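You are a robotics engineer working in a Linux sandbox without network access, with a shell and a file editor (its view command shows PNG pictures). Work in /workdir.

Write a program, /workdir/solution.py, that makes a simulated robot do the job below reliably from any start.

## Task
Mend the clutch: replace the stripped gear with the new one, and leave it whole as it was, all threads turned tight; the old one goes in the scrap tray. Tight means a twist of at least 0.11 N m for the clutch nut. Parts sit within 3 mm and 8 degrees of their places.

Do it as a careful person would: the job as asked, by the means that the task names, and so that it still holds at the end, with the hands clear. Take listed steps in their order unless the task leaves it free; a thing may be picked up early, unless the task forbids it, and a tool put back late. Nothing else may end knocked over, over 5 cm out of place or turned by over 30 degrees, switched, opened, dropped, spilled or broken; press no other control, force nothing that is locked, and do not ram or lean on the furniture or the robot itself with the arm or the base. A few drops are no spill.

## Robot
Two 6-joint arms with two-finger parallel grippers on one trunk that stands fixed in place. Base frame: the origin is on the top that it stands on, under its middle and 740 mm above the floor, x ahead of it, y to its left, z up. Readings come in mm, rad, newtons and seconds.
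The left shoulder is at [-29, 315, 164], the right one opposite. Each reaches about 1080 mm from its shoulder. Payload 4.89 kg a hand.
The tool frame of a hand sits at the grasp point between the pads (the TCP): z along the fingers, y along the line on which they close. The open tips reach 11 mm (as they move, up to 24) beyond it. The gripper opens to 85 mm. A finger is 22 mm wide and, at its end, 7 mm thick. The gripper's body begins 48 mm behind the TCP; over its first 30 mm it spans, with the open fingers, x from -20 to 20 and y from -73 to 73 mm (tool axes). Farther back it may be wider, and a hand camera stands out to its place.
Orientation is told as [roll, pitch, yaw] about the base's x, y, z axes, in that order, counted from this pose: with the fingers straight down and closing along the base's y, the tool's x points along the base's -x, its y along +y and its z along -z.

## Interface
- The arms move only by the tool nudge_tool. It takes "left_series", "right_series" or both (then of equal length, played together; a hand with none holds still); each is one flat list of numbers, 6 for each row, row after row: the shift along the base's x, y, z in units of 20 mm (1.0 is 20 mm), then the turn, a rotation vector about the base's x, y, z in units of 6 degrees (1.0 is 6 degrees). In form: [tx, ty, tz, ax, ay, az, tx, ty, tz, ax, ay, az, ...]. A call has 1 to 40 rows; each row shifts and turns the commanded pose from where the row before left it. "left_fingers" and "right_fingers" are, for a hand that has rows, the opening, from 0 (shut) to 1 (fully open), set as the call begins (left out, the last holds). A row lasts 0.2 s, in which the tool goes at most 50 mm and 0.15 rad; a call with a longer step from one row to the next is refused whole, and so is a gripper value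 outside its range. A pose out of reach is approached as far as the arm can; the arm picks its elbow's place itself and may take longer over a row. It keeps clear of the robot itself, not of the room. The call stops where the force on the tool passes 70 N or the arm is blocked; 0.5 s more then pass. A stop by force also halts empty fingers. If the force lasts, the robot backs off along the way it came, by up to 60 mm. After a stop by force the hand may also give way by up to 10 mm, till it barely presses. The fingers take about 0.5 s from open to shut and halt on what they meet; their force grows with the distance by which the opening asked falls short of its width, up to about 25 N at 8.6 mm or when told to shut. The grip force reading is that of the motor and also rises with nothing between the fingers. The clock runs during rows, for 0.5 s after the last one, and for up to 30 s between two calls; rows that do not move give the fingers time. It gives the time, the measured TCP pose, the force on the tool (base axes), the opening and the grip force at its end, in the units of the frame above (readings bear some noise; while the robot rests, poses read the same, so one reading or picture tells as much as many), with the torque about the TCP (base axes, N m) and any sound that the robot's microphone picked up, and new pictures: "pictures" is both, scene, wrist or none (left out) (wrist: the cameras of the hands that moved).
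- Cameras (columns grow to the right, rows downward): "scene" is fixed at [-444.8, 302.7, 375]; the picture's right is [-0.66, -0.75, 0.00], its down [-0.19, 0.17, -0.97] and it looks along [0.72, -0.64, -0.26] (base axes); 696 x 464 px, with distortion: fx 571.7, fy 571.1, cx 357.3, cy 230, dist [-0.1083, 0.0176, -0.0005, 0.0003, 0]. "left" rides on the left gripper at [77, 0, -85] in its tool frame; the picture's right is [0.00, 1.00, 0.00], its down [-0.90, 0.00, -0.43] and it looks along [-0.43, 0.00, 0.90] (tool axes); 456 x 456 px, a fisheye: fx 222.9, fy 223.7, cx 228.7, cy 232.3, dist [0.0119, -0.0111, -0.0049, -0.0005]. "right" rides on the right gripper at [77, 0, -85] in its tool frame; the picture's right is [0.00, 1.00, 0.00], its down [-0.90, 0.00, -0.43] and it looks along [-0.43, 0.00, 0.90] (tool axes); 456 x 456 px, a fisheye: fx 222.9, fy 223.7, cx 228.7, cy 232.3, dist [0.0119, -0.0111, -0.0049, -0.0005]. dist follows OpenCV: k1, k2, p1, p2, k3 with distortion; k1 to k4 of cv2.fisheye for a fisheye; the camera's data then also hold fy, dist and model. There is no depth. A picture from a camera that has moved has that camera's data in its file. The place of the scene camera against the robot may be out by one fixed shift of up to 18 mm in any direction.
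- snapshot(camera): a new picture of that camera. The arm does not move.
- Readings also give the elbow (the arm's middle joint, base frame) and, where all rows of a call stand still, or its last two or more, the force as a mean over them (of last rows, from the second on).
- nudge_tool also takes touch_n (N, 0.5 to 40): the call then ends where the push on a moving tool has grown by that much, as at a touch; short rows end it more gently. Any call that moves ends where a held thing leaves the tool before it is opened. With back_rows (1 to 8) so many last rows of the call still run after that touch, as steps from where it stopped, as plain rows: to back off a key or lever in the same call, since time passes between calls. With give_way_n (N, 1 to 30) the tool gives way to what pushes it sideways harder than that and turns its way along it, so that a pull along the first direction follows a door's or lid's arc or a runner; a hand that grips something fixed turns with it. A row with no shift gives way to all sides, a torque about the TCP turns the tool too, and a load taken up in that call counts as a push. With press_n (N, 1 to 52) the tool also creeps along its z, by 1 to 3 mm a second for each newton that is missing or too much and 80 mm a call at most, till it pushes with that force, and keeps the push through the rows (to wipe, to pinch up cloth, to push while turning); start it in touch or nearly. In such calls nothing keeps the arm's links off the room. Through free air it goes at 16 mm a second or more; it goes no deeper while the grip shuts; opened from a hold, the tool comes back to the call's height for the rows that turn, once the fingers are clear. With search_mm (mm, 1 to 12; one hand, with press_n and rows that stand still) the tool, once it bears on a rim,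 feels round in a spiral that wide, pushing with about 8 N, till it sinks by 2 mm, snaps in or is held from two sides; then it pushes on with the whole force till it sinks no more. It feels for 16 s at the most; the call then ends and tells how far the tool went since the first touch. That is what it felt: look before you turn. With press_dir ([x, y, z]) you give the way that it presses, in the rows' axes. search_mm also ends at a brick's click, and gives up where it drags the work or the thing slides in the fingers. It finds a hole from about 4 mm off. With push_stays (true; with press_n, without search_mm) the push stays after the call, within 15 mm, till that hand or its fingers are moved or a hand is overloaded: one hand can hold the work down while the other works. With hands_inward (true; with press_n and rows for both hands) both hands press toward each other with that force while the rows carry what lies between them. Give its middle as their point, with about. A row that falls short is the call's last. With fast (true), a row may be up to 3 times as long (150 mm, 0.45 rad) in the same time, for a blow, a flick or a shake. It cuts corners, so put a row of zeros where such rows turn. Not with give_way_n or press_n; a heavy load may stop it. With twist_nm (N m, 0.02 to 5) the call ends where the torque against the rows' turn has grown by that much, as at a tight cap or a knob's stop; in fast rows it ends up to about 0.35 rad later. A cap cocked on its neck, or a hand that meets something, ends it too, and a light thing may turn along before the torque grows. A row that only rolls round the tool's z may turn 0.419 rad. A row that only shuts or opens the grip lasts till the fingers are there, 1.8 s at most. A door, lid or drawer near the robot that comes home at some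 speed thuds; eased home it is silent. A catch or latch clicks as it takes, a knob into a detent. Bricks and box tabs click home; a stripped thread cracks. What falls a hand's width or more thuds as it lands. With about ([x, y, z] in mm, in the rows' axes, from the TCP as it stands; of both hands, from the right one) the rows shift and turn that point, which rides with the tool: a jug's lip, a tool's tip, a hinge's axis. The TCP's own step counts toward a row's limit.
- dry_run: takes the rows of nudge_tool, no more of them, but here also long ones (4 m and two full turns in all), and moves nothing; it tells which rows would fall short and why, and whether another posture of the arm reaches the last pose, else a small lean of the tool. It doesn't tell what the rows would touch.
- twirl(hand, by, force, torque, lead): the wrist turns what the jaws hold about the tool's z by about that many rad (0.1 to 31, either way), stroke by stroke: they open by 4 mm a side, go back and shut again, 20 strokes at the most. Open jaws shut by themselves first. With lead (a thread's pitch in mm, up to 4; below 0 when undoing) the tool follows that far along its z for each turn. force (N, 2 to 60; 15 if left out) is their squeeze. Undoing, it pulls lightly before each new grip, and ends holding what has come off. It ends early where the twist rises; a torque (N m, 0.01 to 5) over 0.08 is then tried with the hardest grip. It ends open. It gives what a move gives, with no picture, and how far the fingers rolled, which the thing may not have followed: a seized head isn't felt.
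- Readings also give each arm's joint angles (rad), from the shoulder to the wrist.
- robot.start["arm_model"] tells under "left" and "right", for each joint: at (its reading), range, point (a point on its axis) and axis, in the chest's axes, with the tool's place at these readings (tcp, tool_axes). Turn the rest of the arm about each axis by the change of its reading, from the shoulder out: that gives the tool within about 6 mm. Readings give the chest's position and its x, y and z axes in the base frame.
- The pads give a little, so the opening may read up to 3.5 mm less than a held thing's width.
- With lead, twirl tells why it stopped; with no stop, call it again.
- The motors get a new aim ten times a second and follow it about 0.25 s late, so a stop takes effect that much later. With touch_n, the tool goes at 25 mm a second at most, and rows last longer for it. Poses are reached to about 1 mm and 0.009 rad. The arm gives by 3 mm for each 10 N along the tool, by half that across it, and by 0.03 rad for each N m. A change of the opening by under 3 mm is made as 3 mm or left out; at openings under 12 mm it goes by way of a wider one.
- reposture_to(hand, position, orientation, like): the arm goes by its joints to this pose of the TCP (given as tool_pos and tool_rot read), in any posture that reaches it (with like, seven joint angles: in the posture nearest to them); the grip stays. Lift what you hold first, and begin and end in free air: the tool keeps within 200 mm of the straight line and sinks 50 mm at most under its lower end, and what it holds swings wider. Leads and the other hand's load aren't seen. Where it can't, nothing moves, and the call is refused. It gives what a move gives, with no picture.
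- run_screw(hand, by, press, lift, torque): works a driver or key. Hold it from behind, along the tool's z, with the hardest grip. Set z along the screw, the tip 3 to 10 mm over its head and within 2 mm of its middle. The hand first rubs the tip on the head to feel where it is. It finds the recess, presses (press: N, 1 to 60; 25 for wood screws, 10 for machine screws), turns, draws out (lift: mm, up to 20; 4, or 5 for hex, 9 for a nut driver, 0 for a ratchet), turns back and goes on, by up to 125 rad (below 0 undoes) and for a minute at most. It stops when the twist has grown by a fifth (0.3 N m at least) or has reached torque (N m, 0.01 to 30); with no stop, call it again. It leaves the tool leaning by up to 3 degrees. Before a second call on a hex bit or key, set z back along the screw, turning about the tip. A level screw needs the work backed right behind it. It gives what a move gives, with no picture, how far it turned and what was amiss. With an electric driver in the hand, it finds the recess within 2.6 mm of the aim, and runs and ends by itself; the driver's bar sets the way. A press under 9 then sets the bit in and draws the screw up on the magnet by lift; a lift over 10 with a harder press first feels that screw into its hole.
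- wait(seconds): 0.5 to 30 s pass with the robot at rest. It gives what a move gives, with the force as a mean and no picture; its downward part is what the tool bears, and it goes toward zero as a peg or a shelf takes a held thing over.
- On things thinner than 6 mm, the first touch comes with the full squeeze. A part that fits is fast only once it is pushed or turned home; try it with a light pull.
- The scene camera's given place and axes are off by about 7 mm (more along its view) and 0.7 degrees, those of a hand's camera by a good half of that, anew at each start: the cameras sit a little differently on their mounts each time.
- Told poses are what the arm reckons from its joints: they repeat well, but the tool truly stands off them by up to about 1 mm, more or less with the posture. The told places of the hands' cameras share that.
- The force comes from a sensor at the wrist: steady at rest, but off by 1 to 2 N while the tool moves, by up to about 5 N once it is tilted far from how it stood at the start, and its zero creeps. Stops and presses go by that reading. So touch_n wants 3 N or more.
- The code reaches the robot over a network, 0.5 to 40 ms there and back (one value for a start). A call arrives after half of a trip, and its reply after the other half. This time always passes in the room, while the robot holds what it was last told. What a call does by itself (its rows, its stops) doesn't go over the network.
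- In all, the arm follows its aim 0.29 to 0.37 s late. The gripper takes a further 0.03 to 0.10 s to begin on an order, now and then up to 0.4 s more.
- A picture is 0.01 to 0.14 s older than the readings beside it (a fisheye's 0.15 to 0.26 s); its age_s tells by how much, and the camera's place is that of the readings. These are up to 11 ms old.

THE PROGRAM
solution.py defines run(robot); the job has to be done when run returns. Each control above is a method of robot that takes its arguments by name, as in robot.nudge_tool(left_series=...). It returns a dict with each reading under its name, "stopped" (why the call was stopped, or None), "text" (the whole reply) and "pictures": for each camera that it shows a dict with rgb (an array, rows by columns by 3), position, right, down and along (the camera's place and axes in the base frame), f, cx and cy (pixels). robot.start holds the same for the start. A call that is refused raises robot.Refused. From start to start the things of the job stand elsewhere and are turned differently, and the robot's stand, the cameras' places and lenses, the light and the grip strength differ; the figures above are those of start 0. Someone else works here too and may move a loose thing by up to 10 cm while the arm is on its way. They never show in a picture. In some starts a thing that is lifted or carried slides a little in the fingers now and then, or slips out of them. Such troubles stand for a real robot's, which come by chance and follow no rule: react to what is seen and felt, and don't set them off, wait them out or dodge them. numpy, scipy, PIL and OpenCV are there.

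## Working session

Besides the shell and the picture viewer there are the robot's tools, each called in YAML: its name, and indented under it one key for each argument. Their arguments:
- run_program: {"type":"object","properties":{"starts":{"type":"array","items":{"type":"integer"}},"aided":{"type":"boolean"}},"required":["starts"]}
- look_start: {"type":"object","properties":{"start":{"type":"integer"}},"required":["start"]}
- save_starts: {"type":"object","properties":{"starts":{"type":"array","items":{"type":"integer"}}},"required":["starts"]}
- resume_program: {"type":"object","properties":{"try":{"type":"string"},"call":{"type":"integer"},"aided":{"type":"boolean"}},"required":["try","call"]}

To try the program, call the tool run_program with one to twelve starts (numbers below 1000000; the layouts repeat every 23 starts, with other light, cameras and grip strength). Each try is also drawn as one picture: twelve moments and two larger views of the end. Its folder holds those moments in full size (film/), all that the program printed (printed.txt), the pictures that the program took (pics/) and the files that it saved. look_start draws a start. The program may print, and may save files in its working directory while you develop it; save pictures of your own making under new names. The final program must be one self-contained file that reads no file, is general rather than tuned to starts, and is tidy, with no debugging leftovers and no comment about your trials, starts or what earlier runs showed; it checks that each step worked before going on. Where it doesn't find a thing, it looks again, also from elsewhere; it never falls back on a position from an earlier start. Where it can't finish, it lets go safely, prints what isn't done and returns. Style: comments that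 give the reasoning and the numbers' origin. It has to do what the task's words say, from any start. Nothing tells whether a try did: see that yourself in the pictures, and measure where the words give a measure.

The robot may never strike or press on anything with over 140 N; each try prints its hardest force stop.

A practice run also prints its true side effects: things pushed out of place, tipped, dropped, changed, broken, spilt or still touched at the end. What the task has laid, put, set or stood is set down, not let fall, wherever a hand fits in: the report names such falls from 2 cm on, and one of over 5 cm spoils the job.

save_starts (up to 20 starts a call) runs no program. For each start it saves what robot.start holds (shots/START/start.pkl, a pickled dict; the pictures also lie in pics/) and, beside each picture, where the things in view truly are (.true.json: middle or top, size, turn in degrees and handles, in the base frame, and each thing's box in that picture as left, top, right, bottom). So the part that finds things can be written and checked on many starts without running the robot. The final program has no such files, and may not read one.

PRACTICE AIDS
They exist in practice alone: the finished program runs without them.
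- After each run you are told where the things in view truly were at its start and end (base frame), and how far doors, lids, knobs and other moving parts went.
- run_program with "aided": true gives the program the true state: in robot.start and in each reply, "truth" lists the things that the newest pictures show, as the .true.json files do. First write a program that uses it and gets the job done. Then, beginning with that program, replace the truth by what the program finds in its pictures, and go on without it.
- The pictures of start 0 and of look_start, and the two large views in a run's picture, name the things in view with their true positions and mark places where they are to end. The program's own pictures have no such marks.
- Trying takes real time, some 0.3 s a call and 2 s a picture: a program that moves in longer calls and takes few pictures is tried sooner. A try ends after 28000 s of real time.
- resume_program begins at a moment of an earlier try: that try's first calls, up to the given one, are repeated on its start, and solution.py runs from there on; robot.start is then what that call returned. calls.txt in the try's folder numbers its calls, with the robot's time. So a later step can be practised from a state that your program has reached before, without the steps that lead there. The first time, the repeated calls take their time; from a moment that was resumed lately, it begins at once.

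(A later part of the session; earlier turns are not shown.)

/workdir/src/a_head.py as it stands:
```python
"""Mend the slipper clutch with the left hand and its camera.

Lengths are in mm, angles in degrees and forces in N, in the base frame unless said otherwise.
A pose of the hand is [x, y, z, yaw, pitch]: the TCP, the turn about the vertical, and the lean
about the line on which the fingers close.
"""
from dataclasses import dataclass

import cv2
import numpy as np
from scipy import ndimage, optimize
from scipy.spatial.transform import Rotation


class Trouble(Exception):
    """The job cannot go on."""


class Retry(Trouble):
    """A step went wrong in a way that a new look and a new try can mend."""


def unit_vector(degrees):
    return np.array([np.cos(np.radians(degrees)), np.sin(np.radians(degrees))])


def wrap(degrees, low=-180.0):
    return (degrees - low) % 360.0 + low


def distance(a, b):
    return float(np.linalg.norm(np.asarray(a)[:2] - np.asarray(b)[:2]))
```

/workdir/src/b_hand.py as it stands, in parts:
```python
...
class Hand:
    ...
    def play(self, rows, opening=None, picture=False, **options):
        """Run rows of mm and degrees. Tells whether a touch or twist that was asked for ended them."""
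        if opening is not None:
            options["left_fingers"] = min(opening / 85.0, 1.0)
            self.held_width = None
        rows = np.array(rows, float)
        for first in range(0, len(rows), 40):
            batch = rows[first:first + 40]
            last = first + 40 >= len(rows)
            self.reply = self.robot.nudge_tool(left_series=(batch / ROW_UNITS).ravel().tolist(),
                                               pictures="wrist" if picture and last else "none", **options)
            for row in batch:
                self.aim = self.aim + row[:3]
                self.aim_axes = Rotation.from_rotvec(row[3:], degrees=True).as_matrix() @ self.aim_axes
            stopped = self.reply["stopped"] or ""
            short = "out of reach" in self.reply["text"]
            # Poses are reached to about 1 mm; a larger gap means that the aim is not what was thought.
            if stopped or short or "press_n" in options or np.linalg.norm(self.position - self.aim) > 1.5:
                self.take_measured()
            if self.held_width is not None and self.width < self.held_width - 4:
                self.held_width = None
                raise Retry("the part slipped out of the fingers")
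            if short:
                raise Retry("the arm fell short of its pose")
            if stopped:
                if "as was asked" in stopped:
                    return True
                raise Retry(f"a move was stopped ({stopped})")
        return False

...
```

```bash
cd /workdir; cut -c1-210 runs/020_start1/log.txt | sed -n '14,50p'; echo ...; cut -c1-230 runs/020_start1/log.txt | tail -75
```

```text
30.1 picture<view<look_at_unit<calibrate 1 None  pos [105.4, -181.5, 219.6] aim [105.5, -181.3, 220.0, -220.0, 0.0] F [0.7, 0.1, 0.5] Tz 0.0 w 85.1 0.1 
31.5 go<look_at_unit<touch_nut<unscrew 2 None  pos [104.6, -181.6, 151.8] aim [105.5, -181.3, 152.0, -220.0, 0.0] F [0.2, -0.7, 1.2] Tz 0.01 w 85.1 0.0 
32.3 picture<view<look_at_unit<touch_nut 1 None  pos [104.5, -181.5, 151.9] aim [105.5, -181.3, 152.0, -220.0, 0.0] F [0.2, -0.8, 1.3] Tz 0.0 w 85.1 0.0 
34.4 go<travel<touch_nut<unscrew 3 0  pos [135.8, -207.5, 151.5] aim [136.1, -207.0, 152.0, -215.0, 0.0] F [0.0, -0.5, 0.7] Tz 0.01 w 0.0 27.4 
35.2 go<settle<touch_nut<unscrew 1 None  pos [135.5, -207.1, 139.3] aim [136.1, -207.0, 140.0, -215.0, 0.0] F [0.8, -0.4, 1.1] Tz 0.01 w 0.0 27.5 
38.7 go<feel_down<touch_nut<unscrew 17 None {'touch_n': 3.0} pos [135.8, -207.2, 128.2] aim [135.8, -207.2, 128.2, -215.1, 0.0] F [0.4, -0.8, 1.0] Tz 0.0 w 0.0 27.3 ['stopped in row 15 (left hand): the force on
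40.2 press_on_nut<unscrew<do<run 4 None {'press_n': 30.0, 'push_stays': True} pos [135.8, -207.3, 128.1] aim [135.8, -207.3, 128.1, -215.1, 0.1] F [-1.4, 5.7, 23.2] Tz 0.02 w 0.0 24.1 
41.4 press_on_nut<unscrew<do<run 3 None {'press_n': 30.0, 'push_stays': True} pos [135.7, -207.2, 128.1] aim [135.7, -207.2, 128.1, -215.1, 0.2] F [-1.3, 3.4, 29.1] Tz 0.0 w 0.0 23.8 
43.4 unscrew<do<run<run 7 None {'press_n': 30.0} pos [136.2, -208.3, 128.3] aim [136.2, -208.3, 128.3, -155.0, -0.1] F [-0.9, 2.3, 29.1] Tz 0.0 w 0.0 23.7 
44.2 go<rise<unscrew<do 1 None  pos [135.5, -206.3, 138.6] aim [135.5, -206.3, 138.6, -155.0, -0.2] F [0.8, -0.1, 0.1] Tz -0.01 w 0.0 28.2 
45.0 go<rise<unscrew<do 1 None  pos [135.5, -206.3, 152.0] aim [135.5, -206.3, 152.0, -155.0, -0.2] F [0.2, 0.0, 0.1] Tz -0.02 w 0.0 27.2 
46.3 go<look_at_unit<unscrew<do 3 None  pos [98.2, -221.0, 151.6] aim [98.6, -220.7, 152.0, -160.0, 0.0] F [0.2, 0.2, 0.9] Tz 0.01 w 0.0 27.1 
47.1 picture<view<look_at_unit<unscrew 1 None  pos [98.4, -221.0, 151.8] aim [98.6, -220.7, 152.0, -160.0, 0.0] F [0.3, 0.1, 0.9] Tz 0.0 w 0.0 27.4 
48.5 go<unscrew<do<run 1 33.5  pos [136.1, -208.3, 151.7] aim [136.1, -208.0, 152.0, -160.0, 0.0] F [-0.1, 0.2, 0.3] Tz 0.0 w 33.9 0.0 
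49.8 stroke<unscrew<do<run 3 None  pos [136.0, -208.5, 151.7] aim [136.1, -208.0, 152.0, -215.0, 0.0] F [0.1, -0.4, 0.7] Tz 0.01 w 33.9 0.0 
51.2 go<stroke<unscrew<do 4 None  pos [136.1, -208.2, 121.6] aim [136.1, -208.0, 121.2, -215.0, 0.0] F [0.5, -1.0, 1.0] Tz 0.02 w 33.9 0.1 
52.6 fingers<stroke<unscrew<do 3 0  pos [136.2, -208.1, 121.7] aim [136.1, -208.0, 121.2, -215.0, 0.0] F [0.7, -0.0, 1.3] Tz 0.01 w 21.8 33.4 
56.6 stroke<unscrew<do<run 15 None {'press_n': 7.0} pos [135.9, -208.2, 122.3] aim [135.9, -208.2, 122.3, 75.0, 0.0] F [0.7, 0.9, 8.3] Tz -0.01 w 21.8 33.9 
58.5 fingers<stroke<unscrew<do 3 33.5  pos [136.0, -208.2, 122.3] aim [135.9, -208.2, 122.3, 75.0, 0.0] F [0.8, -0.5, 1.0] Tz 0.0 w 33.6 0.1 
61.7 stroke<unscrew<do<run 13 None  pos [136.0, -207.8, 119.2] aim [136.0, -207.8, 119.2, -214.8, -0.1] F [-0.2, 0.0, 0.3] Tz -0.01 w 33.6 0.0 
62.5 go<stroke<unscrew<do 1 None  pos [135.9, -207.8, 122.4] aim [135.9, -208.2, 122.0, -215.0, 0.0] F [0.0, -0.9, 0.3] Tz -0.01 w 33.6 0.0 
63.9 fingers<stroke<unscrew<do 3 0  pos [136.3, -208.2, 122.7] aim [135.9, -208.2, 122.0, -215.0, 0.0] F [1.4, -1.3, 1.0] Tz -0.02 w 22.1 33.5 
67.9 stroke<unscrew<do<run 15 None {'press_n': 7.0} pos [136.0, -209.9, 123.3] aim [136.0, -209.9, 123.3, 74.8, 0.4] F [-1.6, -0.3, 9.0] Tz -0.01 w 22.1 33.5 
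69.8 fingers<stroke<unscrew<do 3 33.5  pos [135.9, -209.9, 123.3] aim [136.0, -209.9, 123.3, 74.8, 0.4] F [0.6, 0.0, 0.6] Tz 0.0 w 33.9 0.1 
73.0 stroke<unscrew<do<run 13 None  pos [136.0, -208.4, 119.6] aim [136.0, -208.4, 119.6, -214.7, 0.2] F [-0.1, -0.5, 0.5] Tz 0.01 w 33.9 0.0 
73.8 go<stroke<unscrew<do 1 None  pos [136.1, -209.7, 122.5] aim [136.0, -209.9, 122.8, -215.0, 0.0] F [-0.1, -0.2, 0.4] Tz 0.0 w 33.9 0.1 
75.2 fingers<stroke<unscrew<do 3 0  pos [136.1, -209.6, 122.5] aim [136.0, -209.9, 122.8, -215.0, 0.0] F [-0.2, -0.7, 0.7] Tz -0.01 w 21.1 33.4 
79.2 stroke<unscrew<do<run 15 None {'press_n': 7.0} pos [136.8, -210.9, 123.3] aim [136.8, -210.9, 123.3, 74.8, 0.3] F [0.7, -3.1, 5.5] Tz 0.02 w 21.1 33.4 
81.1 fingers<stroke<unscrew<do 3 33.5  pos [136.8, -211.0, 123.3] aim [136.8, -210.9, 123.3, 74.8, 0.3] F [0.2, -0.6, -0.0] Tz -0.01 w 33.6 0.1 
84.3 stroke<unscrew<do<run 13 None  pos [136.1, -209.7, 119.7] aim [136.1, -209.7, 119.7, -214.9, -0.1] F [0.6, -0.5, 0.7] Tz 0.0 w 33.6 0.0 
85.1 go<stroke<unscrew<do 1 None  pos [137.0, -210.8, 124.3] aim [136.8, -210.9, 123.6, -215.0, 0.0] F [0.2, -1.1, 0.2] Tz 0.0 w 33.6 0.0 
86.5 fingers<stroke<unscrew<do 3 0  pos [137.1, -210.8, 124.3] aim [136.8, -210.9, 123.6, -215.0, 0.0] F [0.3, -0.7, 0.4] Tz -0.01 w 22.1 33.8 
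90.6 stroke<unscrew<do<run 15 None {'press_n': 7.0} pos [136.9, -211.1, 124.9] aim [136.9, -211.1, 124.9, 74.8, 0.1] F [0.0, 1.6, 7.1] Tz -0.03 w 22.1 34.0 
92.4 fingers<stroke<unscrew<do 3 33.5  pos [136.8, -211.1, 124.9] aim [136.9, -211.1, 124.9, 74.8, 0.1] F [0.4, -0.5, 0.3] Tz -0.01 w 33.6 0.0 
95.6 stroke<unscrew<do<run 13 None  pos [136.4, -211.1, 121.8] aim [136.4, -211.1, 121.8, -214.9, 0.1] F [0.0, -0.6, 0.8] Tz -0.01 w 33.6 0.1 
96.4 go<stroke<unscrew<do 1 None  pos [138.0, -211.0, 125.1] aim [136.9, -211.1, 124.4, -215.0, 0.0] F [-0.2, -0.1, 0.5] Tz 0.0 w 33.6 0.0 
97.9 fingers<stroke<unscrew<do 3 0  pos [137.9, -211.2, 125.2] aim [136.9, -211.1, 124.4, -215.0, 0.0] F [-0.1, -0.8, 0.8] Tz -0.02 w 22.1 33.5 
...
277.0 mount<transfer<do<run 5 None {'press_n': 6.0, 'give_way_n': 1.0} pos [135.2, -213.3, 122.4] aim [135.2, -213.3, 122.4, -100.1, 0.1] F [0.7, -1.0, 0.8] Tz 0.02 w 15.7 34.1 
280.1 go<feel_down<mount<transfer 12 None {'touch_n': 3.0} pos [134.8, -213.2, 97.9] aim [135.2, -213.3, 99.0, -100.1, 0.1] F [0.5, -0.6, 0.1] Tz 0.02 w 15.7 34.0 
281.9 go<feel_down<mount<transfer 9 None {'touch_n': 3.0} pos [134.8, -213.2, 94.4] aim [134.8, -213.2, 94.4, -100.1, 0.1] F [0.4, -0.9, 1.6] Tz 0.01 w 15.7 34.0 ['stopped in row 7 (left hand): the force on the tool changed by as 
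283.3 fingers<mount<transfer<do 3 26  pos [134.8, -213.2, 94.4] aim [134.8, -213.2, 94.4, -100.1, 0.1] F [0.3, -0.8, 1.5] Tz 0.02 w 25.6 0.1 
284.8 go<rise<mount<transfer 4 None  pos [134.6, -213.3, 152.2] aim [134.8, -213.2, 152.0, -100.1, 0.1] F [-0.4, -0.5, -0.1] Tz 0.0 w 25.6 0.1 
288.1 go<take_from_table<take<transfer 9 35  pos [220.0, -210.2, 71.3] aim [220.0, -210.0, 71.4, -145.0, 0.0] F [0.0, -0.2, 0.6] Tz 0.03 w 34.9 0.1 
288.9 picture<view<take_from_table<take 1 None  pos [219.8, -210.0, 71.3] aim [220.0, -210.0, 71.4, -145.0, 0.0] F [0.3, -0.2, 0.5] Tz 0.01 w 34.9 0.1 
290.3 go<take_from_table<take<transfer 1 25  pos [219.8, -209.8, 52.1] aim [220.0, -210.0, 51.4, -145.0, 0.0] F [-0.6, -1.2, 1.2] Tz 0.01 w 25.0 0.2 
292.4 go<feel_down<close_on<take_from_table 7 None {'touch_n': 3.0} pos [219.9, -210.4, 26.2] aim [220.0, -210.0, 26.4, -145.0, 0.0] F [0.1, -0.4, 1.6] Tz 0.01 w 25.0 0.2 
293.8 fingers<close_on<take_from_table<take 3 0  pos [219.9, -210.4, 26.2] aim [220.0, -210.0, 26.4, -145.0, 0.0] F [0.2, -0.2, 1.5] Tz 0.01 w 10.9 34.0 
295.2 go<rise<take<transfer 4 None  pos [219.9, -210.3, 41.7] aim [220.0, -210.0, 41.4, -145.0, 0.0] F [0.2, -0.6, 0.6] Tz 0.0 w 10.9 33.8 
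298.0 go<look_at_unit<mount<transfer 11 None  pos [104.4, -238.2, 152.2] aim [104.7, -238.7, 152.0, -140.0, 0.0] F [0.1, -0.7, 0.3] Tz 0.01 w 10.9 34.2 
298.9 picture<view<look_at_unit<mount 1 None  pos [104.6, -238.2, 152.3] aim [104.7, -238.7, 152.0, -140.0, 0.0] F [0.1, -0.8, 0.5] Tz 0.01 w 10.9 33.2 
299.9 go<mount<transfer<do 2 None  pos [134.2, -213.2, 151.8] aim [134.0, -213.2, 152.0, -140.0, 0.0] F [-0.3, -1.1, 0.9] Tz -0.01 w 10.9 34.4 
300.7 go<settle<mount<transfer 1 None  pos [134.0, -213.2, 132.2] aim [134.0, -213.2, 132.2, -140.0, 0.0] F [0.7, -0.8, 1.3] Tz 0.02 w 10.9 33.4 
303.8 go<feel_down<mount<transfer 12 None {'touch_n': 3.0} pos [134.2, -213.3, 121.2] aim [134.0, -213.2, 121.2, -140.0, 0.0] F [0.0, -0.3, 1.0] Tz 0.01 w 10.9 33.9 
305.8 go<feel_down<mount<transfer 7 None {'touch_n': 3.0} pos [134.2, -213.6, 107.9] aim [134.0, -213.2, 108.2, -140.0, 0.0] F [-0.2, -0.8, 1.5] Tz 0.03 w 10.9 33.7 
307.8 go<feel_down<mount<transfer 9 None {'touch_n': 3.0} pos [134.1, -213.3, 104.1] aim [134.1, -213.3, 104.1, -139.9, -0.3] F [0.1, -0.5, 1.9] Tz 0.03 w 10.9 33.7 ['stopped in row 8 (left hand): the force on the tool changed by 
309.2 fingers<mount<transfer<do 3 21  pos [134.1, -213.3, 104.1] aim [134.1, -213.3, 104.1, -139.9, -0.3] F [0.0, -0.6, 1.6] Tz 0.02 w 21.1 0.1 
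310.7 go<rise<mount<transfer 4 None  pos [133.9, -213.3, 152.4] aim [134.1, -213.3, 152.0, -139.9, -0.3] F [0.1, -0.9, 0.6] Tz -0.01 w 21.1 0.0 
313.4 go<take_from_table<take<transfer 6 45.5  pos [39.7, -199.8, 71.5] aim [40.0, -200.0, 71.5, -145.0, 0.0] F [0.4, -1.3, 0.7] Tz 0.01 w 45.1 0.0 
314.2 picture<view<take_from_table<take 1 None  pos [39.9, -199.8, 71.5] aim [40.0, -200.0, 71.5, -145.0, 0.0] F [0.5, -1.0, 1.0] Tz 0.01 w 45.1 0.0 
315.6 go<take_from_table<take<transfer 1 35.5  pos [39.9, -199.6, 51.4] aim [40.0, -200.0, 51.5, -145.0, 0.0] F [-0.6, -1.3, 0.8] Tz 0.01 w 35.2 0.0 
317.7 go<feel_down<close_on<take_from_table 7 None {'touch_n': 3.0} pos [40.0, -200.0, 26.1] aim [40.0, -200.0, 26.5, -145.0, 0.0] F [-0.4, -1.2, 1.0] Tz 0.02 w 35.2 0.1 
319.1 fingers<close_on<take_from_table<take 3 0  pos [40.0, -200.0, 26.2] aim [40.0, -200.0, 26.5, -145.0, 0.0] F [-0.2, -1.2, 1.2] Tz 0.02 w 21.1 33.6 
320.5 go<rise<take<transfer 4 None  pos [39.9, -200.3, 41.1] aim [40.0, -200.0, 41.5, -145.0, 0.0] F [-0.6, -0.5, 0.3] Tz -0.01 w 21.1 33.9 
322.9 go<look_at_unit<mount<transfer 9 None  pos [103.9, -238.8, 152.2] aim [103.7, -238.7, 152.0, -140.0, 0.0] F [-0.3, -0.3, 0.8] Tz 0.01 w 21.1 34.2 
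323.8 picture<view<look_at_unit<mount 1 None  pos [103.5, -238.5, 152.3] aim [103.7, -238.7, 152.0, -140.0, 0.0] F [-0.2, -0.6, 0.3] Tz 0.01 w 21.1 33.4 
324.8 go<mount<transfer<do 2 None  pos [134.5, -212.6, 152.1] aim [134.4, -212.9, 152.0, -140.0, 0.0] F [0.3, -0.3, 0.8] Tz 0.01 w 21.1 33.9 
325.6 go<settle<mount<transfer 1 None  pos [134.4, -212.5, 131.9] aim [134.4, -212.9, 132.2, -140.0, 0.0] F [0.6, -0.7, 1.3] Tz 0.01 w 21.1 33.5 
328.3 go<feel_down<mount<transfer 12 None {'touch_n': 3.0} pos [134.4, -212.7, 124.1] aim [134.4, -212.7, 124.1, -140.1, 0.0] F [0.0, 0.3, 0.2] Tz 0.03 w 21.1 33.7 ['stopped in row 11 (left hand): the force on the tool changed by 
329.7 fingers<mount<transfer<do 3 31.5  pos [134.4, -212.7, 124.0] aim [134.4, -212.7, 124.1, -140.1, 0.0] F [0.4, -0.7, 0.5] Tz 0.02 w 31.7 0.1 
330.7 go<rise<mount<transfer 2 None  pos [134.1, -212.5, 152.6] aim [134.4, -212.7, 152.0, -140.1, 0.0] F [0.1, -0.5, -0.2] Tz -0.01 w 31.7 0.0 
338.1 go<look_at_unit<screw_on<do 32 None  pos [140.1, -173.7, 152.0] aim [141.3, -173.6, 152.0, 80.0, 0.0] F [0.3, -0.6, 0.9] Tz 0.01 w 31.7 0.0 
338.9 picture<view<look_at_unit<screw_on 1 None  pos [140.1, -173.7, 152.0] aim [141.3, -173.6, 152.0, 80.0, 0.0] F [0.2, -0.6, 0.8] Tz 0.01 w 31.7 0.2 
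340.3 go<screw_on<do<run 1 33.5  pos [132.7, -212.7, 152.3] aim [132.7, -212.7, 152.3, 80.2, 0.2] F [0.5, 0.5, 0.3] Tz -0.01 w 34.6 0.1 
341.6 go<stroke<screw_on<do 3 None  pos [134.1, -213.5, 126.6] aim [134.3, -213.0, 127.0, 75.0, 0.0] F [0.1, -0.4, 1.2] Tz 0.02 w 34.6 0.1 
343.0 fingers<stroke<screw_on<do 3 0  pos [134.1, -213.5, 126.8] aim [134.3, -213.0, 127.0, 75.0, 0.0] F [0.3, -0.6, 1.9] Tz 0.0 w 21.8 33.8 
347.0 stroke<screw_on<do<run 15 None {'press_n': 7.0} pos [134.3, -214.8, 125.9] aim [134.3, -214.8, 125.9, -215.0, 0.1] F [0.5, -2.9, 6.4] Tz 0.03 w 21.1 33.7 
      MOVED drive unit [134.0, -211.0, 51.0] -> [133.0, -212.0, 51.0] rel [-2.4, 1.0, 75.8] -> [-2.8, -1.9, 74.9] tilt 0 0 yaw -81.0 -85.0
348.8 fingers<stroke<screw_on<do 3 33.5  pos [134.3, -214.8, 125.9] aim [134.3, -214.8, 125.9, -215.0, 0.1] F [0.4, -0.5, 0.8] Tz 0.0 w 33.6 0.0 
352.1 stroke<screw_on<do<run 13 None  pos [134.6, -213.5, 123.6] aim [134.6, -213.5, 123.6, 75.2, -0.1] F [-0.4, -0.8, 0.5] Tz -0.01 w 33.6 0.1 
352.9 go<stroke<screw_on<do 1 None  pos [134.1, -214.4, 125.6] aim [134.3, -214.8, 126.2, 75.0, 0.0] F [0.4, -1.3, 0.6] Tz -0.01 w 33.6 0.1 
354.3 fingers<stroke<screw_on<do 3 0  pos [134.0, -214.4, 125.5] aim [134.3, -214.8, 126.2, 75.0, 0.0] F [-0.4, -1.4, 0.6] Tz 0.0 w 21.8 33.9 
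358.3 stroke<screw_on<do<run 15 None {'press_n': 7.0} pos [134.4, -214.8, 124.7] aim [134.4, -214.8, 124.7, -215.2, 0.2] F [-0.4, 0.6, 6.3] Tz 0.01 w 21.8 34.0 
360.1 fingers<stroke<screw_on<do 3 33.5  pos [134.4, -214.8, 124.7] aim [134.4, -214.8, 124.7, -215.2, 0.2] F [0.3, -0.6, 1.7] Tz 0.01 w 33.6 0.0 
363.4 stroke<screw_on<do<run 13 None  pos [134.5, -214.8, 121.9] aim [134.5, -214.8, 121.9, 75.0, -0.1] F [-0.1, -0.5, 0.5] Tz 0.0 w 33.6 0.0 
364.2 go<stroke<screw_on<do 1 None  pos [134.3, -214.8, 126.3] aim [134.4, -214.8, 125.4, 75.0, 0.0] F [0.2, -1.0, 0.6] Tz -0.01 w 33.6 0.1 
365.6 fingers<stroke<screw_on<do 3 0  pos [134.2, -214.9, 126.4] aim [134.4, -214.8, 125.4, 75.0, 0.0] F [-0.3, -0.8, 0.4] Tz -0.02 w 22.1 33.6 
369.6 stroke<screw_on<do<run 15 None {'press_n': 7.0} pos [134.3, -214.9, 125.6] aim [134.3, -214.9, 125.6, -214.7, 0.0] F [-0.5, 1.0, 5.3] Tz 0.01 w 22.1 33.5 
371.5 fingers<stroke<screw_on<do 3 33.5  pos [134.3, -214.9, 125.6] aim [134.3, -214.9, 125.6, -214.7, 0.0] F [0.3, -0.4, 0.5] Tz 0.0 w 33.6 0.1 
374.7 stroke<screw_on<do<run 13 None  pos [134.2, -215.0, 122.8] aim [134.2, -215.0, 122.8, 74.6, 0.2] F [-0.4, -0.9, 0.8] Tz 0.01 w 33.6 0.1 
375.5 go<stroke<screw_on<do 1 None  pos [134.1, -214.8, 124.8] aim [134.3, -214.9, 124.6, 75.0, 0.0] F [1.0, -0.9, 0.9] Tz 0.01 w 33.6 0.0 
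376.9 fingers<stroke<screw_on<do 3 0  pos [134.0, -214.8, 124.8] aim [134.3, -214.9, 124.6, 75.0, 0.0] F [0.3, -1.2, 0.8] Tz 0.0 w 21.1 33.7 
380.9 stroke<screw_on<do<run 15 None {'press_n': 7.0} pos [134.4, -215.0, 123.9] aim [134.4, -215.0, 123.9, -214.8, -0.1] F [0.1, 0.1, 5.9] Tz 0.02 w 21.1 33.8 
382.8 fingers<stroke<screw_on<do 3 33.5  pos [134.4, -215.0, 123.9] aim [134.4, -215.0, 123.9, -214.8, -0.1] F [0.6, -0.7, 1.1] Tz -0.01 w 33.6 0.0 
386.0 stroke<screw_on<do<run 13 None  pos [134.3, -215.0, 121.3] aim [134.3, -215.0, 121.3, 75.1, 0.0] F [0.2, -0.3, 0.3] Tz 0.01 w 33.6 0.1 
386.8 go<stroke<screw_on<do 1 None  pos [134.3, -215.0, 124.7] aim [134.4, -215.0, 123.8, 75.0, 0.0] F [-0.1, -0.7, 1.1] Tz 0.0 w 33.6 0.2 
388.2 fingers<stroke<screw_on<do 3 0  pos [134.1, -215.0, 124.7] aim [134.4, -215.0, 123.8, 75.0, 0.0] F [-0.7, -0.5, 0.6] Tz -0.01 w 22.1 33.9 
392.2 stroke<screw_on<do<run 15 None {'press_n': 7.0} pos [133.9, -214.8, 123.8] aim [133.9, -214.8, 123.8, -215.2, 0.0] F [-1.1, 1.3, 7.3] Tz 0.01 w 22.1 34.3 
394.3 fingers<stroke<screw_on<do 3 33.5  pos [133.9, -214.8, 123.8] aim [133.9, -214.8, 123.8, -215.2, 0.0] F [0.1, -0.7, 0.3] Tz 0.0 w 33.6 0.1 
397.5 stroke<screw_on<do<run 13 None  pos [133.9, -214.9, 121.0] aim [133.9, -214.9, 121.0, 75.0, -0.0] F [0.4, -0.7, 0.9] Tz 0.01 w 33.6 0.0 
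398.3 go<stroke<screw_on<do 1 None  pos [134.1, -214.8, 122.9] aim [133.9, -214.8, 123.0, 75.0, 0.0] F [0.3, -0.5, 0.8] Tz 0.0 w 33.6 0.0 
399.8 fingers<stroke<screw_on<do 3 0  pos [133.9, -214.7, 122.9] aim [133.9, -214.8, 123.0, 75.0, 0.0] F [-0.5, -0.3, 0.9] Tz 0.0 w 22.1 34.2 
403.8 stroke<screw_on<do<run 15 None {'press_n': 7.0} pos [134.0, -214.9, 122.1] aim [134.0, -214.9, 122.1, -215.0, -0.1] F [0.1, 0.2, 4.7] Tz 0.03 w 22.1 34.1 
405.6 fingers<stroke<screw_on<do 3 33.5  pos [134.0, -214.9, 122.1] aim [134.0, -214.9, 122.1, -215.0, -0.1] F [0.4, -0.8, 0.6] Tz 0.01 w 33.6 0.0 
409.0 stroke<screw_on<do<run 13 None  pos [133.9, -214.8, 119.7] aim [133.9, -214.8, 119.7, 74.8, -0.1] F [0.6, -0.8, 0.6] Tz 0.03 w 33.6 0.0 
409.9 go<stroke<screw_on<do 1 None  pos [134.0, -214.6, 122.6] aim [134.0, -214.9, 122.2, 75.0, 0.0] F [-0.2, -0.3, -0.1] Tz 0.02 w 33.9 0.1 
411.3 fingers<stroke<screw_on<do 3 0  pos [133.8, -214.5, 122.6] aim [134.0, -214.9, 122.2, 75.0, 0.0] F [-0.9, 0.7, 0.3] Tz 0.01 w 21.1 33.4 
419.1 stroke<screw_on<do<run 32 None {'press_n': 7.0, 'twist_nm': 0.05} pos [134.2, -214.8, 121.6] aim [134.2, -214.8, 121.6, -214.9, 0.0] F [-0.7, 2.3, 7.5] Tz 0.01 w 21.1 33.9 
420.9 fingers<stroke<screw_on<do 3 33.5  pos [134.2, -214.8, 121.5] aim [134.2, -214.8, 121.6, -214.9, 0.0] F [0.0, 0.3, 0.8] Tz 0.0 w 33.6 0.0 
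424.2 stroke<screw_on<do<run 13 None  pos [134.1, -214.5, 118.3] aim [134.1, -214.5, 118.3, 74.7, 0.0] F [0.2, -0.8, 0.7] Tz -0.01 w 33.6 0.0 
425.1 go<stroke<screw_on<do 1 None  pos [134.9, -215.0, 121.9] aim [134.2, -214.8, 121.4, 75.0, 0.0] F [0.3, -0.3, 0.6] Tz -0.01 w 33.6 0.2 
426.5 fingers<stroke<screw_on<do 3 0  pos [134.9, -215.1, 121.9] aim [134.2, -214.8, 121.4, 75.0, 0.0] F [-0.3, -1.0, 0.3] Tz -0.01 w 22.1 33.9 
430.6 stroke<screw_on<do<run 32 None {'press_n': 7.0, 'twist_nm': 0.05} pos [134.6, -214.5, 121.4] aim [134.6, -214.5, 121.4, -59.2, 0.0] F [0.4, -0.6, 0.3] Tz -0.06 w 22.1 34.1 ['stopped in row 17 (left hand): the torque grew by 
```

```bash
cd /workdir && sed -i 's/if "as was asked" in stopped:/if " asked" in stopped:/' src/b_hand.py && cat > mk.sh <<'EOF'
#!/bin/bash
# mk.sh aid|dev|final
cd /workdir
case $1 in
 aid) cat src/a_head.py src/b_hand.py src/c_aid.py src/d_job.py src/z_debug.py > solution.py;;
 dev) cat src/a_head.py src/b_hand.py src/c_eye.py src/d_job.py src/z_debug.py > solution.py;;
 final) cat src/a_head.py src/b_hand.py src/c_eye.py src/d_job.py > solution.py;;
esac
python -c "import ast;ast.parse(open('solution.py').read())"
EOF
chmod +x mk.sh; ./mk.sh aid
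```

```text
(no output)
```

run_program:
  starts: [28,29,30,33,39,40,45,46]
  aided: true

```text
start 28: the program ran to its end; ended at 482 s after 323 calls; force stops 0; side effects: none; picture: runs/021_start28/film.png
truly, at the start (base frame, mm): drive unit middle [80.0, -130.0, 51.0], turned -100.0 degrees; new gear middle [131.0, -280.0, 17.0], turned -69.0 degrees; pressure plate middle [79.0, -132.0, 71.0], turned -100.0 degrees; clutch spring middle [79.0, -132.0, 85.0], turned -100.0 degrees; clutch nut middle [79.0, -132.0, 98.0], turned -100.0 degrees; stripped gear middle [79.0, -132.0, 62.0], turned -100.0 degrees; scrap tray top [205.0, -142.0, 4.0], turned 103.0 degrees; leaflet middle [416.0, -260.0, 133.0], turned -90.0 degrees; scrap tray middle [205.0, -142.0, 11.0], turned 103.0 degrees; gear stand middle [131.0, -280.0, 9.0], turned -69.0 degrees
truly, at the end (base frame, mm): drive unit middle [81.0, -130.0, 51.0], turned -97.0 degrees; new gear middle [81.0, -132.0, 61.0], turned 175.0 degrees; pressure plate middle [80.0, -132.0, 71.0], turned -101.0 degrees; clutch spring middle [81.0, -132.0, 85.0], turned -17.0 degrees; clutch nut middle [81.0, -132.0, 98.0], turned 95.0 degrees; stripped gear middle [205.0, -142.0, 8.0], turned 5.0 degrees; scrap tray top [205.0, -142.0, 4.0], turned 103.0 degrees; scrap tray middle [205.0, -142.0, 11.0], turned 103.0 degrees; leaflet middle [416.0, -260.0, 133.0], turned -90.0 degrees; gear stand middle [131.0, -280.0, 9.0], turned -69.0 degrees
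   held new gear [ 0.6  0.  20.6] true [ 0.7 -0.3 20.2] 1
   held pressure plate [ 0.   0.  28.8] true [-0.3 -0.1 28.6] 0
   held clutch spring [ 0.2  0.  26.4] true [ 0.8  0.2 26.2] 1
   held clutch nut [ 0.2  0.  26.1] true [-0.2  0.2 25.7] 3
nut top 128.7 128.8
twists [0.07, 0.06, 0.14, 0.14, 0.23, 0.19, 0.26]
real 423 {'drive unit': ([81.0, -130.0, 51.0], 0, -97.0), 'clutch nut': ([81.0, -132.0, 98.0], 0, 95.0)}

start 29: the program ran to its end; ended at 480 s after 325 calls; force stops 0; side effects: none; picture: runs/021_start29/film.png
truly, at the start (base frame, mm): drive unit middle [58.0, -182.0, 51.0], turned -126.0 degrees; new gear middle [192.0, -312.0, 17.0], turned -103.0 degrees; pressure plate middle [57.0, -183.0, 71.0], turned -126.0 degrees; clutch nut middle [57.0, -183.0, 98.0], turned -126.0 degrees; stripped gear middle [57.0, -183.0, 62.0], turned -126.0 degrees; scrap tray top [200.0, -25.0, 4.0], turned -90.0 degrees; leaflet middle [395.0, -129.0, 133.0], turned -99.0 degrees; scrap tray middle [200.0, -25.0, 11.0], turned -90.0 degrees; gear stand middle [192.0, -312.0, 9.0], turned -103.0 degrees
truly, at the end (base frame, mm): drive unit middle [58.0, -186.0, 51.0], turned -124.0 degrees; new gear middle [57.0, -187.0, 61.0], turned 135.0 degrees; pressure plate middle [57.0, -187.0, 71.0], turned -143.0 degrees; clutch nut middle [57.0, -187.0, 98.0], turned 18.0 degrees; stripped gear middle [202.0, -25.0, 8.0], turned 4.0 degrees; scrap tray top [200.0, -25.0, 4.0], turned -90.0 degrees; leaflet middle [395.0, -129.0, 133.0], turned -99.0 degrees; gear stand middle [192.0, -312.0, 9.0], turned -103.0 degrees; scrap tray middle [200.0, -25.0, 11.0], turned -90.0 degrees
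   held new gear [ 0.4  0.  20.7] true [ 0.1  0.5 20.2] 1
   held pressure plate [-0.6  0.  28.9] true [-0.5  0.  28.7] 1
   held clutch spring [ 0.4  0.  26.6] true [-0.2 -0.  26.1] 1
   held clutch nut [ 0.  0. 26.] true [ 0.6  0.2 26. ] 0
nut top 128.8 129.0
twists [0.07, 0.08, 0.11, 0.07, 0.13, 0.2, 0.29, 0.31]
real 428 {'drive unit': ([58.0, -186.0, 51.0], 0, -124.0), 'clutch nut': ([57.0, -187.0, 98.0], 0, 18.0)}

start 30: the program ran to its end; ended at 504 s after 401 calls; force stops 0; side effects: none; picture: runs/021_start30/film.png
truly, at the start (base frame, mm): drive unit middle [184.0, -173.0, 51.0], turned -165.0 degrees; new gear middle [98.0, -297.0, 17.0], turned -75.0 degrees; pressure plate middle [182.0, -173.0, 71.0], turned -165.0 degrees; clutch spring middle [182.0, -173.0, 85.0], turned -165.0 degrees; clutch nut middle [182.0, -173.0, 98.0], turned -165.0 degrees; stripped gear middle [182.0, -173.0, 62.0], turned -165.0 degrees; scrap tray top [200.0, -25.0, 4.0], turned -90.0 degrees; leaflet middle [387.0, -241.0, 133.0], turned -96.0 degrees; gear stand middle [98.0, -297.0, 9.0], turned -75.0 degrees; scrap tray middle [200.0, -25.0, 11.0], turned -90.0 degrees
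truly, at the end (base frame, mm): drive unit middle [183.0, -172.0, 51.0], turned -165.0 degrees; new gear middle [181.0, -172.0, 61.0], turned -155.0 degrees; pressure plate middle [181.0, -172.0, 71.0], turned -162.0 degrees; clutch spring middle [181.0, -172.0, 85.0], turned 95.0 degrees; clutch nut middle [181.0, -172.0, 98.0], turned 40.0 degrees; stripped gear middle [201.0, -24.0, 8.0], turned 16.0 degrees; scrap tray top [200.0, -25.0, 4.0], turned -90.0 degrees; leaflet middle [393.0, -245.0, 133.0], turned -94.0 degrees; scrap tray middle [200.0, -25.0, 11.0], turned -90.0 degrees; gear stand middle [98.0, -297.0, 9.0], turned -75.0 degrees
the new gear has to be taken with upright fingers; trying again
   held new gear [ 0.4  0.  22.7] true [-0.  -0.9 22.4] 0
   held pressure plate [ 0.   0.  28.9] true [-0.6 -0.5 29.4] 0
   held clutch spring [-0.8  0.  25.9] true [-1.   0.3 25.7] 0
   held clutch nut [-0.1  0.  26. ] true [-0.1 -0.2 26.1] 0
nut top 129.5 129.4
twists [0.06, 0.08, 0.12, 0.17, 0.18, 0.25, 0.29]
real 476 {'drive unit': ([183.0, -172.0, 51.0], 0, -165.0), 'clutch nut': ([181.0, -172.0, 98.0], 0, 40.0)}

start 33: the program ran to its end; ended at 508 s after 350 calls; force stops 0; side effects: none; picture: runs/021_start33/film.png
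truly, at the start (base frame, mm): drive unit middle [162.0, -200.0, 51.0], turned -85.0 degrees; new gear middle [34.0, -288.0, 17.0], turned -60.0 degrees; pressure plate middle [163.0, -202.0, 71.0], turned -85.0 degrees; clutch spring middle [163.0, -202.0, 85.0], turned -85.0 degrees; clutch nut middle [163.0, -202.0, 98.0], turned -85.0 degrees; stripped gear middle [163.0, -202.0, 62.0], turned -85.0 degrees; scrap tray top [150.0, -25.0, 4.0], turned -90.0 degrees; leaflet middle [375.0, -140.0, 133.0], turned -84.0 degrees; scrap tray middle [150.0, -25.0, 11.0], turned -90.0 degrees
truly, at the end (base frame, mm): drive unit middle [165.0, -203.0, 51.0], turned -85.0 degrees; new gear middle [165.0, -204.0, 61.0], turned -92.0 degrees; pressure plate middle [166.0, -205.0, 71.0], turned -96.0 degrees; clutch nut middle [166.0, -205.0, 98.0], turned 46.0 degrees; stripped gear middle [151.0, -25.0, 8.0], turned 5.0 degrees; scrap tray top [150.0, -25.0, 4.0], turned -90.0 degrees; leaflet middle [375.0, -140.0, 133.0], turned -84.0 degrees; scrap tray middle [150.0, -25.0, 11.0], turned -90.0 degrees; gear stand middle [35.0, -287.0, 9.0], turned -60.0 degrees
   held new gear [-0.  0. 21.] true [ 0.3  0.6 21.1] 1
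   held new gear [-0.  0. 21.] true [ 0.4  0.8 20.5] 1
   held pressure plate [ 0.2  0.  29.3] true [ 0.2  0.7 29.1] 1
   held clutch spring [ 0.5  0.  26.2] true [-0.4  1.1 26. ] 0
   held clutch nut [-0.2  0.  26.3] true [ 0.   0.5 26.5] 1
nut top 128.8 128.8
twists [0.03, 0.05, 0.08, 0.06, 0.14, 0.15, 0.15, 0.25, 0.23]
real 468 {'drive unit': ([165.0, -203.0, 51.0], 0, -85.0), 'clutch nut': ([166.0, -205.0, 98.0], 0, 46.0)}

start 39: the program ran to its end; ended at 523 s after 339 calls; force stops 0; side effects: none; picture: runs/021_start39/film.png
truly, at the start (base frame, mm): drive unit middle [83.0, -141.0, 51.0], turned -101.0 degrees; new gear middle [216.0, -352.0, 17.0], turned -113.0 degrees; pressure plate middle [82.0, -143.0, 71.0], turned -101.0 degrees; clutch spring middle [82.0, -143.0, 85.0], turned -101.0 degrees; clutch nut middle [82.0, -143.0, 98.0], turned -101.0 degrees; stripped gear middle [82.0, -143.0, 62.0], turned -101.0 degrees; scrap tray top [205.0, -220.0, 4.0], turned 57.0 degrees; leaflet middle [407.0, -196.0, 133.0], turned -93.0 degrees; gear stand middle [216.0, -352.0, 9.0], turned -113.0 degrees; scrap tray middle [205.0, -220.0, 11.0], turned 57.0 degrees
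truly, at the end (base frame, mm): drive unit middle [85.0, -149.0, 51.0], turned -116.0 degrees; new gear middle [84.0, -151.0, 62.0], turned 140.0 degrees; pressure plate middle [84.0, -151.0, 72.0], turned -111.0 degrees; clutch nut middle [84.0, -151.0, 99.0], turned -135.0 degrees; stripped gear middle [205.0, -222.0, 8.0], turned 5.0 degrees; scrap tray top [205.0, -220.0, 4.0], turned 57.0 degrees; leaflet middle [407.0, -196.0, 133.0], turned -93.0 degrees; scrap tray middle [205.0, -220.0, 11.0], turned 57.0 degrees; gear stand middle [216.0, -352.0, 9.0], turned -113.0 degrees
   held new gear [-0.5  0.  21.1] true [-0.7 -0.5 21.4] 0
   held pressure plate [-0.   0.  29.3] true [ 0.2  0.1 28.9] 0
   held clutch spring [ 0.8  0.  25.9] true [ 1.1  0.1 25.9] 1
   held clutch nut [-0.2  0.  26.2] true [ 0.1  0.2 25.8] 2
nut top 129.3 128.6
twists [0.03, 0.01, -0.01, -0.02, 0.0, 0.01, -0.03, 0.01, 0.03, 0.0, -0.01, 0.01, 0.02, 0.02, 0.03, 0.01, 0.01, 0.02, 0.0, 0.01]
real 498 {'drive unit': ([85.0, -149.0, 51.0], 0, -116.0), 'clutch nut': ([84.0, -151.0, 99.0], 0, -135.0)}

start 40: the program ran to its end; ended at 168 s after 115 calls; force stops 0; side effects: slipper nut is still touched; picture: runs/021_start40/film.png
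truly, at the start (base frame, mm): drive unit middle [289.0, -310.0, 51.0], turned -88.0 degrees; new gear middle [151.0, -313.0, 17.0], turned -100.0 degrees; pressure plate middle [289.0, -312.0, 71.0], turned -88.0 degrees; clutch spring middle [289.0, -312.0, 85.0], turned -88.0 degrees; clutch nut middle [289.0, -312.0, 98.0], turned -88.0 degrees; stripped gear middle [289.0, -312.0, 62.0], turned -88.0 degrees; scrap tray top [173.0, -171.0, 4.0], turned -111.0 degrees; leaflet middle [429.0, -190.0, 133.0], turned -90.0 degrees; gear stand middle [151.0, -313.0, 9.0], turned -100.0 degrees; scrap tray middle [173.0, -171.0, 11.0], turned -111.0 degrees
truly, at the end (base frame, mm): drive unit middle [290.0, -312.0, 51.0], turned -84.0 degrees; new gear middle [151.0, -313.0, 17.0], turned -100.0 degrees; pressure plate middle [291.0, -314.0, 72.0], turned -84.0 degrees; clutch nut middle [299.0, -201.0, 42.0], turned 110.0 degrees; stripped gear middle [291.0, -314.0, 62.0], turned -84.0 degrees; scrap tray top [173.0, -171.0, 4.0], turned -111.0 degrees; scrap tray middle [173.0, -171.0, 11.0], turned -111.0 degrees; leaflet middle [429.0, -190.0, 133.0], turned -90.0 degrees; gear stand middle [151.0, -313.0, 9.0], turned -100.0 degrees
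the clutch nut did not meet the surface where it should; trying again
Not done: the clutch nut did not meet the surface where it should.
real 135 {'drive unit': ([290.0, -312.0, 51.0], 0, -84.0), 'clutch nut': ([299.0, -201.0, 42.0], 2, 110.0)}

start 45: the program ran to its end; ended at 484 s after 326 calls; force stops 0; side effects: none; picture: runs/021_start45/film.png
truly, at the start (base frame, mm): drive unit middle [62.0, -178.0, 51.0], turned -40.0 degrees; new gear middle [208.0, -378.0, 17.0], turned -107.0 degrees; pressure plate middle [63.0, -180.0, 71.0], turned -40.0 degrees; clutch nut middle [63.0, -180.0, 98.0], turned -40.0 degrees; stripped gear middle [63.0, -180.0, 62.0], turned -40.0 degrees; scrap tray top [219.0, -136.0, 4.0], turned 174.0 degrees; leaflet middle [425.0, -229.0, 133.0], turned -88.0 degrees; gear stand middle [208.0, -378.0, 9.0], turned -107.0 degrees; scrap tray middle [219.0, -136.0, 11.0], turned 174.0 degrees
truly, at the end (base frame, mm): drive unit middle [64.0, -184.0, 51.0], turned -39.0 degrees; new gear middle [66.0, -185.0, 61.0], turned -121.0 degrees; pressure plate middle [66.0, -185.0, 71.0], turned -45.0 degrees; clutch nut middle [66.0, -185.0, 98.0], turned 93.0 degrees; stripped gear middle [219.0, -136.0, 8.0], turned 4.0 degrees; scrap tray top [219.0, -136.0, 4.0], turned 174.0 degrees; scrap tray middle [219.0, -136.0, 11.0], turned 174.0 degrees; leaflet middle [425.0, -229.0, 133.0], turned -88.0 degrees; gear stand middle [208.0, -378.0, 9.0], turned -107.0 degrees
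   held new gear [-0.7  0.  21.1] true [-0.9 -0.4 20.8] 0
   held pressure plate [ 0.1  0.  28.9] true [-0.1  0.4 29.2] 0
   held clutch spring [ 0.1  0.  26.3] true [ 0.3  0.2 26.6] 1
   held clutch nut [-0.5  0.  26.3] true [ 0.1  0.1 26.2] 1
nut top 128.8 128.7
twists [0.07, 0.09, 0.1, 0.17, 0.17, 0.19, 0.24]
real 452 {'drive unit': ([64.0, -184.0, 51.0], 0, -39.0), 'clutch nut': ([66.0, -185.0, 98.0], 0, 93.0)}

start 46: the program ran to its end; ended at 506 s after 398 calls; force stops 0; side effects: none; picture: runs/021_start46/film.png
truly, at the start (base frame, mm): drive unit middle [109.0, -219.0, 51.0], turned -76.0 degrees; new gear middle [155.0, -342.0, 17.0], turned -84.0 degrees; pressure plate middle [109.0, -221.0, 71.0], turned -76.0 degrees; clutch nut middle [109.0, -221.0, 98.0], turned -76.0 degrees; stripped gear middle [109.0, -221.0, 62.0], turned -76.0 degrees; scrap tray top [200.0, -25.0, 4.0], turned -90.0 degrees; leaflet middle [382.0, -156.0, 133.0], turned -87.0 degrees; scrap tray middle [200.0, -25.0, 11.0], turned -90.0 degrees
truly, at the end (base frame, mm): drive unit middle [108.0, -220.0, 51.0], turned -76.0 degrees; new gear middle [108.0, -222.0, 61.0], turned -17.0 degrees; pressure plate middle [108.0, -222.0, 71.0], turned -92.0 degrees; clutch nut middle [108.0, -222.0, 98.0], turned 86.0 degrees; stripped gear middle [201.0, -26.0, 8.0], turned 6.0 degrees; scrap tray top [200.0, -25.0, 4.0], turned -90.0 degrees; leaflet middle [382.0, -156.0, 133.0], turned -87.0 degrees; scrap tray middle [200.0, -25.0, 11.0], turned -90.0 degrees; gear stand middle [155.0, -342.0, 9.0], turned -84.0 degrees
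the new gear has to be taken with upright fingers; trying again
   held new gear [ 0.4  0.  23. ] true [ 0.4 -0.1 23.1] 0
   held pressure plate [-0.5  0.  29.3] true [ 0.1  0.6 29.2] 0
   held clutch spring [-0.2  0.  26.6] true [-1.3 -0.1 26.9] 1
   held clutch nut [ 0.5  0.  26. ] true [ 0.6  0.4 26.4] 2
nut top 129.3 129.4
twists [0.06, -0.01, 0.11, 0.14, 0.19, 0.12, 0.26, 0.19]
real 474 {'drive unit': ([108.0, -220.0, 51.0], 0, -76.0), 'clutch nut': ([108.0, -222.0, 98.0], 0, 86.0)}
```

```bash
cd /workdir && for s in 28 29 30 33 39 40 45 46; do echo == $s $(grep -m1 "0 *pos.* w 2[12]" runs/021_start$s/log.txt | grep -o "w 2.*" | cut -c1-14); grep -B1 MOVED runs/021_start$s/log.txt | grep -v '^--' | cut -c1-170 | awk '/MOVED/{print substr(prev,1,60) " |" $0} {if($0!~/MOVED/)prev=$0}' | sed 's/      MOVED//' | cut -c1-220 | head -12; done
```

```text
== 28 w 21.9 38.8
114.2 stroke<unscrew<do<run 15 None {'press_n': 7.0} pos [80 | drive unit [80.0, -129.0, 51.0] -> [82.0, -130.0, 51.0] rel [-2.1, -2.1, 74.5] -> [-3.0, -0.2, 75.4] tilt 0 0 yaw -99.0 -95.0
336.7 fingers<close_on<take_from_table<take 3 0  pos [149.8, | clutch nut [150.0, -40.0, 7.0] -> [150.0, -40.0, 7.0] rel [0.2, 0.1, 19.1] -> [0.2, 0.1, 19.1] tilt 0 3 yaw 117.0 117.0
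== 29 w 22.0 31.0
271.6 go<take_from_table<take<transfer 7 40  pos [220.6, -16 | pressure plate [220.0, -170.0, 7.0] -> [230.0, -135.0, 7.0] rel [101.4, 130.5, 144.6] -> [35.1, -5.4, 67.1] tilt 0 1 yaw -128.0 -134.0
272.4 picture<view<take_from_table<take 1 None  pos [220.2,  | pressure plate [230.0, -135.0, 7.0] -> [236.0, -115.0, 7.0] rel [35.1, -5.4, 67.1] -> [55.8, -8.4, 67.3] tilt 1 0 yaw -134.0 -137.0
== 30 w 21.8 40.5
223.9 go<survey<scrap<transfer 35 None  pos [198.7, -178.6,  | stripped gear [181.0, -172.0, 110.0] -> [200.0, -179.0, 317.0] rel [-1.1, -0.2, 18.4] -> [-1.3, -0.3, 13.5] tilt 1 1 yaw -163.0 11.0
234.9 fingers<set_down<scrap<transfer 3 56.0  pos [199.3, -2 | stripped gear [200.0, -25.0, 13.0] -> [201.0, -24.0, 8.0] rel [-0.8, 0.2, 13.2] -> [-1.9, 1.1, 18.2] tilt 0 0 yaw 16.0 16.0
== 33 w 21.6 33.7
== 39 w 21.6 34.0
398.7 stroke<screw_on<do<run 15 None {'press_n': 7.0} pos [8 | drive unit [83.0, -142.0, 51.0] -> [82.0, -144.0, 51.0] rel [-3.1, 0.3, 76.3] -> [-2.3, -1.5, 75.3] tilt 0 0 yaw -101.0 -108.0
410.5 stroke<screw_on<do<run 15 None {'press_n': 7.0} pos [8 | drive unit [82.0, -144.0, 51.0] -> [83.0, -146.0, 51.0] rel [-2.3, 0.5, 75.6] -> [-1.3, -1.8, 74.5] tilt 1 0 yaw -108.0 -113.0
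== 40 w 21.8 39.9
152.6 go<set_down<lay_aside<transfer 11 None  pos [300.6, -1 | clutch nut [290.0, -315.0, 119.0] -> [300.0, -201.0, 34.0] rel [1.1, 0.2, 20.3] -> [1.2, -0.0, 18.2] tilt 0 0 yaw 128.0 110.0
154.4 go<feel_down<set_down<lay_aside 6 None {'touch_n': 3.0 | clutch nut [300.0, -201.0, 34.0] -> [300.0, -201.0, 53.0] rel [1.2, -0.0, 18.2] -> [1.3, 0.2, -18.9] tilt 0 2 yaw 110.0 110.0
== 45 w 22.1 35.8
93.2 stroke<unscrew<do<run 15 None {'press_n': 7.0} pos [65. | drive unit [63.0, -178.0, 51.0] -> [64.0, -180.0, 51.0] rel [-3.5, -0.3, 72.9] -> [-1.7, 1.5, 73.4] tilt 0 0 yaw -36.0 -34.0
372.8 fingers<stroke<screw_on<do 3 0  pos [65.8, -183.0, 126 | pressure plate [65.0, -182.0, 72.0] -> [67.0, -183.0, 72.0] rel [-0.8, 1.1, 54.7] -> [-0.4, -1.1, 54.6] tilt 0 0 yaw -41.0 -41.0
441.0 stroke<screw_on<do<run 32 None {'press_n': 7.0, 'twist | drive unit [63.0, -182.0, 51.0] -> [64.0, -184.0, 51.0] rel [-2.2, 2.2, 71.2] -> [-2.2, -0.0, 70.3] tilt 0 0 yaw -37.0 -39.0
== 46 w 21.2 35.9
383.9 stroke<screw_on<do<run 15 None {'press_n': 7.0} pos [1 | drive unit [108.0, -221.0, 51.0] -> [110.0, -220.0, 51.0] rel [0.6, 1.4, 76.1] -> [0.0, -1.1, 74.7] tilt 0 0 yaw -75.0 -77.0
472.8 stroke<screw_on<do<run 32 None {'press_n': 7.0, 'twist | drive unit [107.0, -219.0, 51.0] -> [108.0, -220.0, 51.0] rel [-2.5, 0.8, 69.6] -> [1.3, 1.5, 69.2] tilt 0 0 yaw -79.0 -76.0
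```

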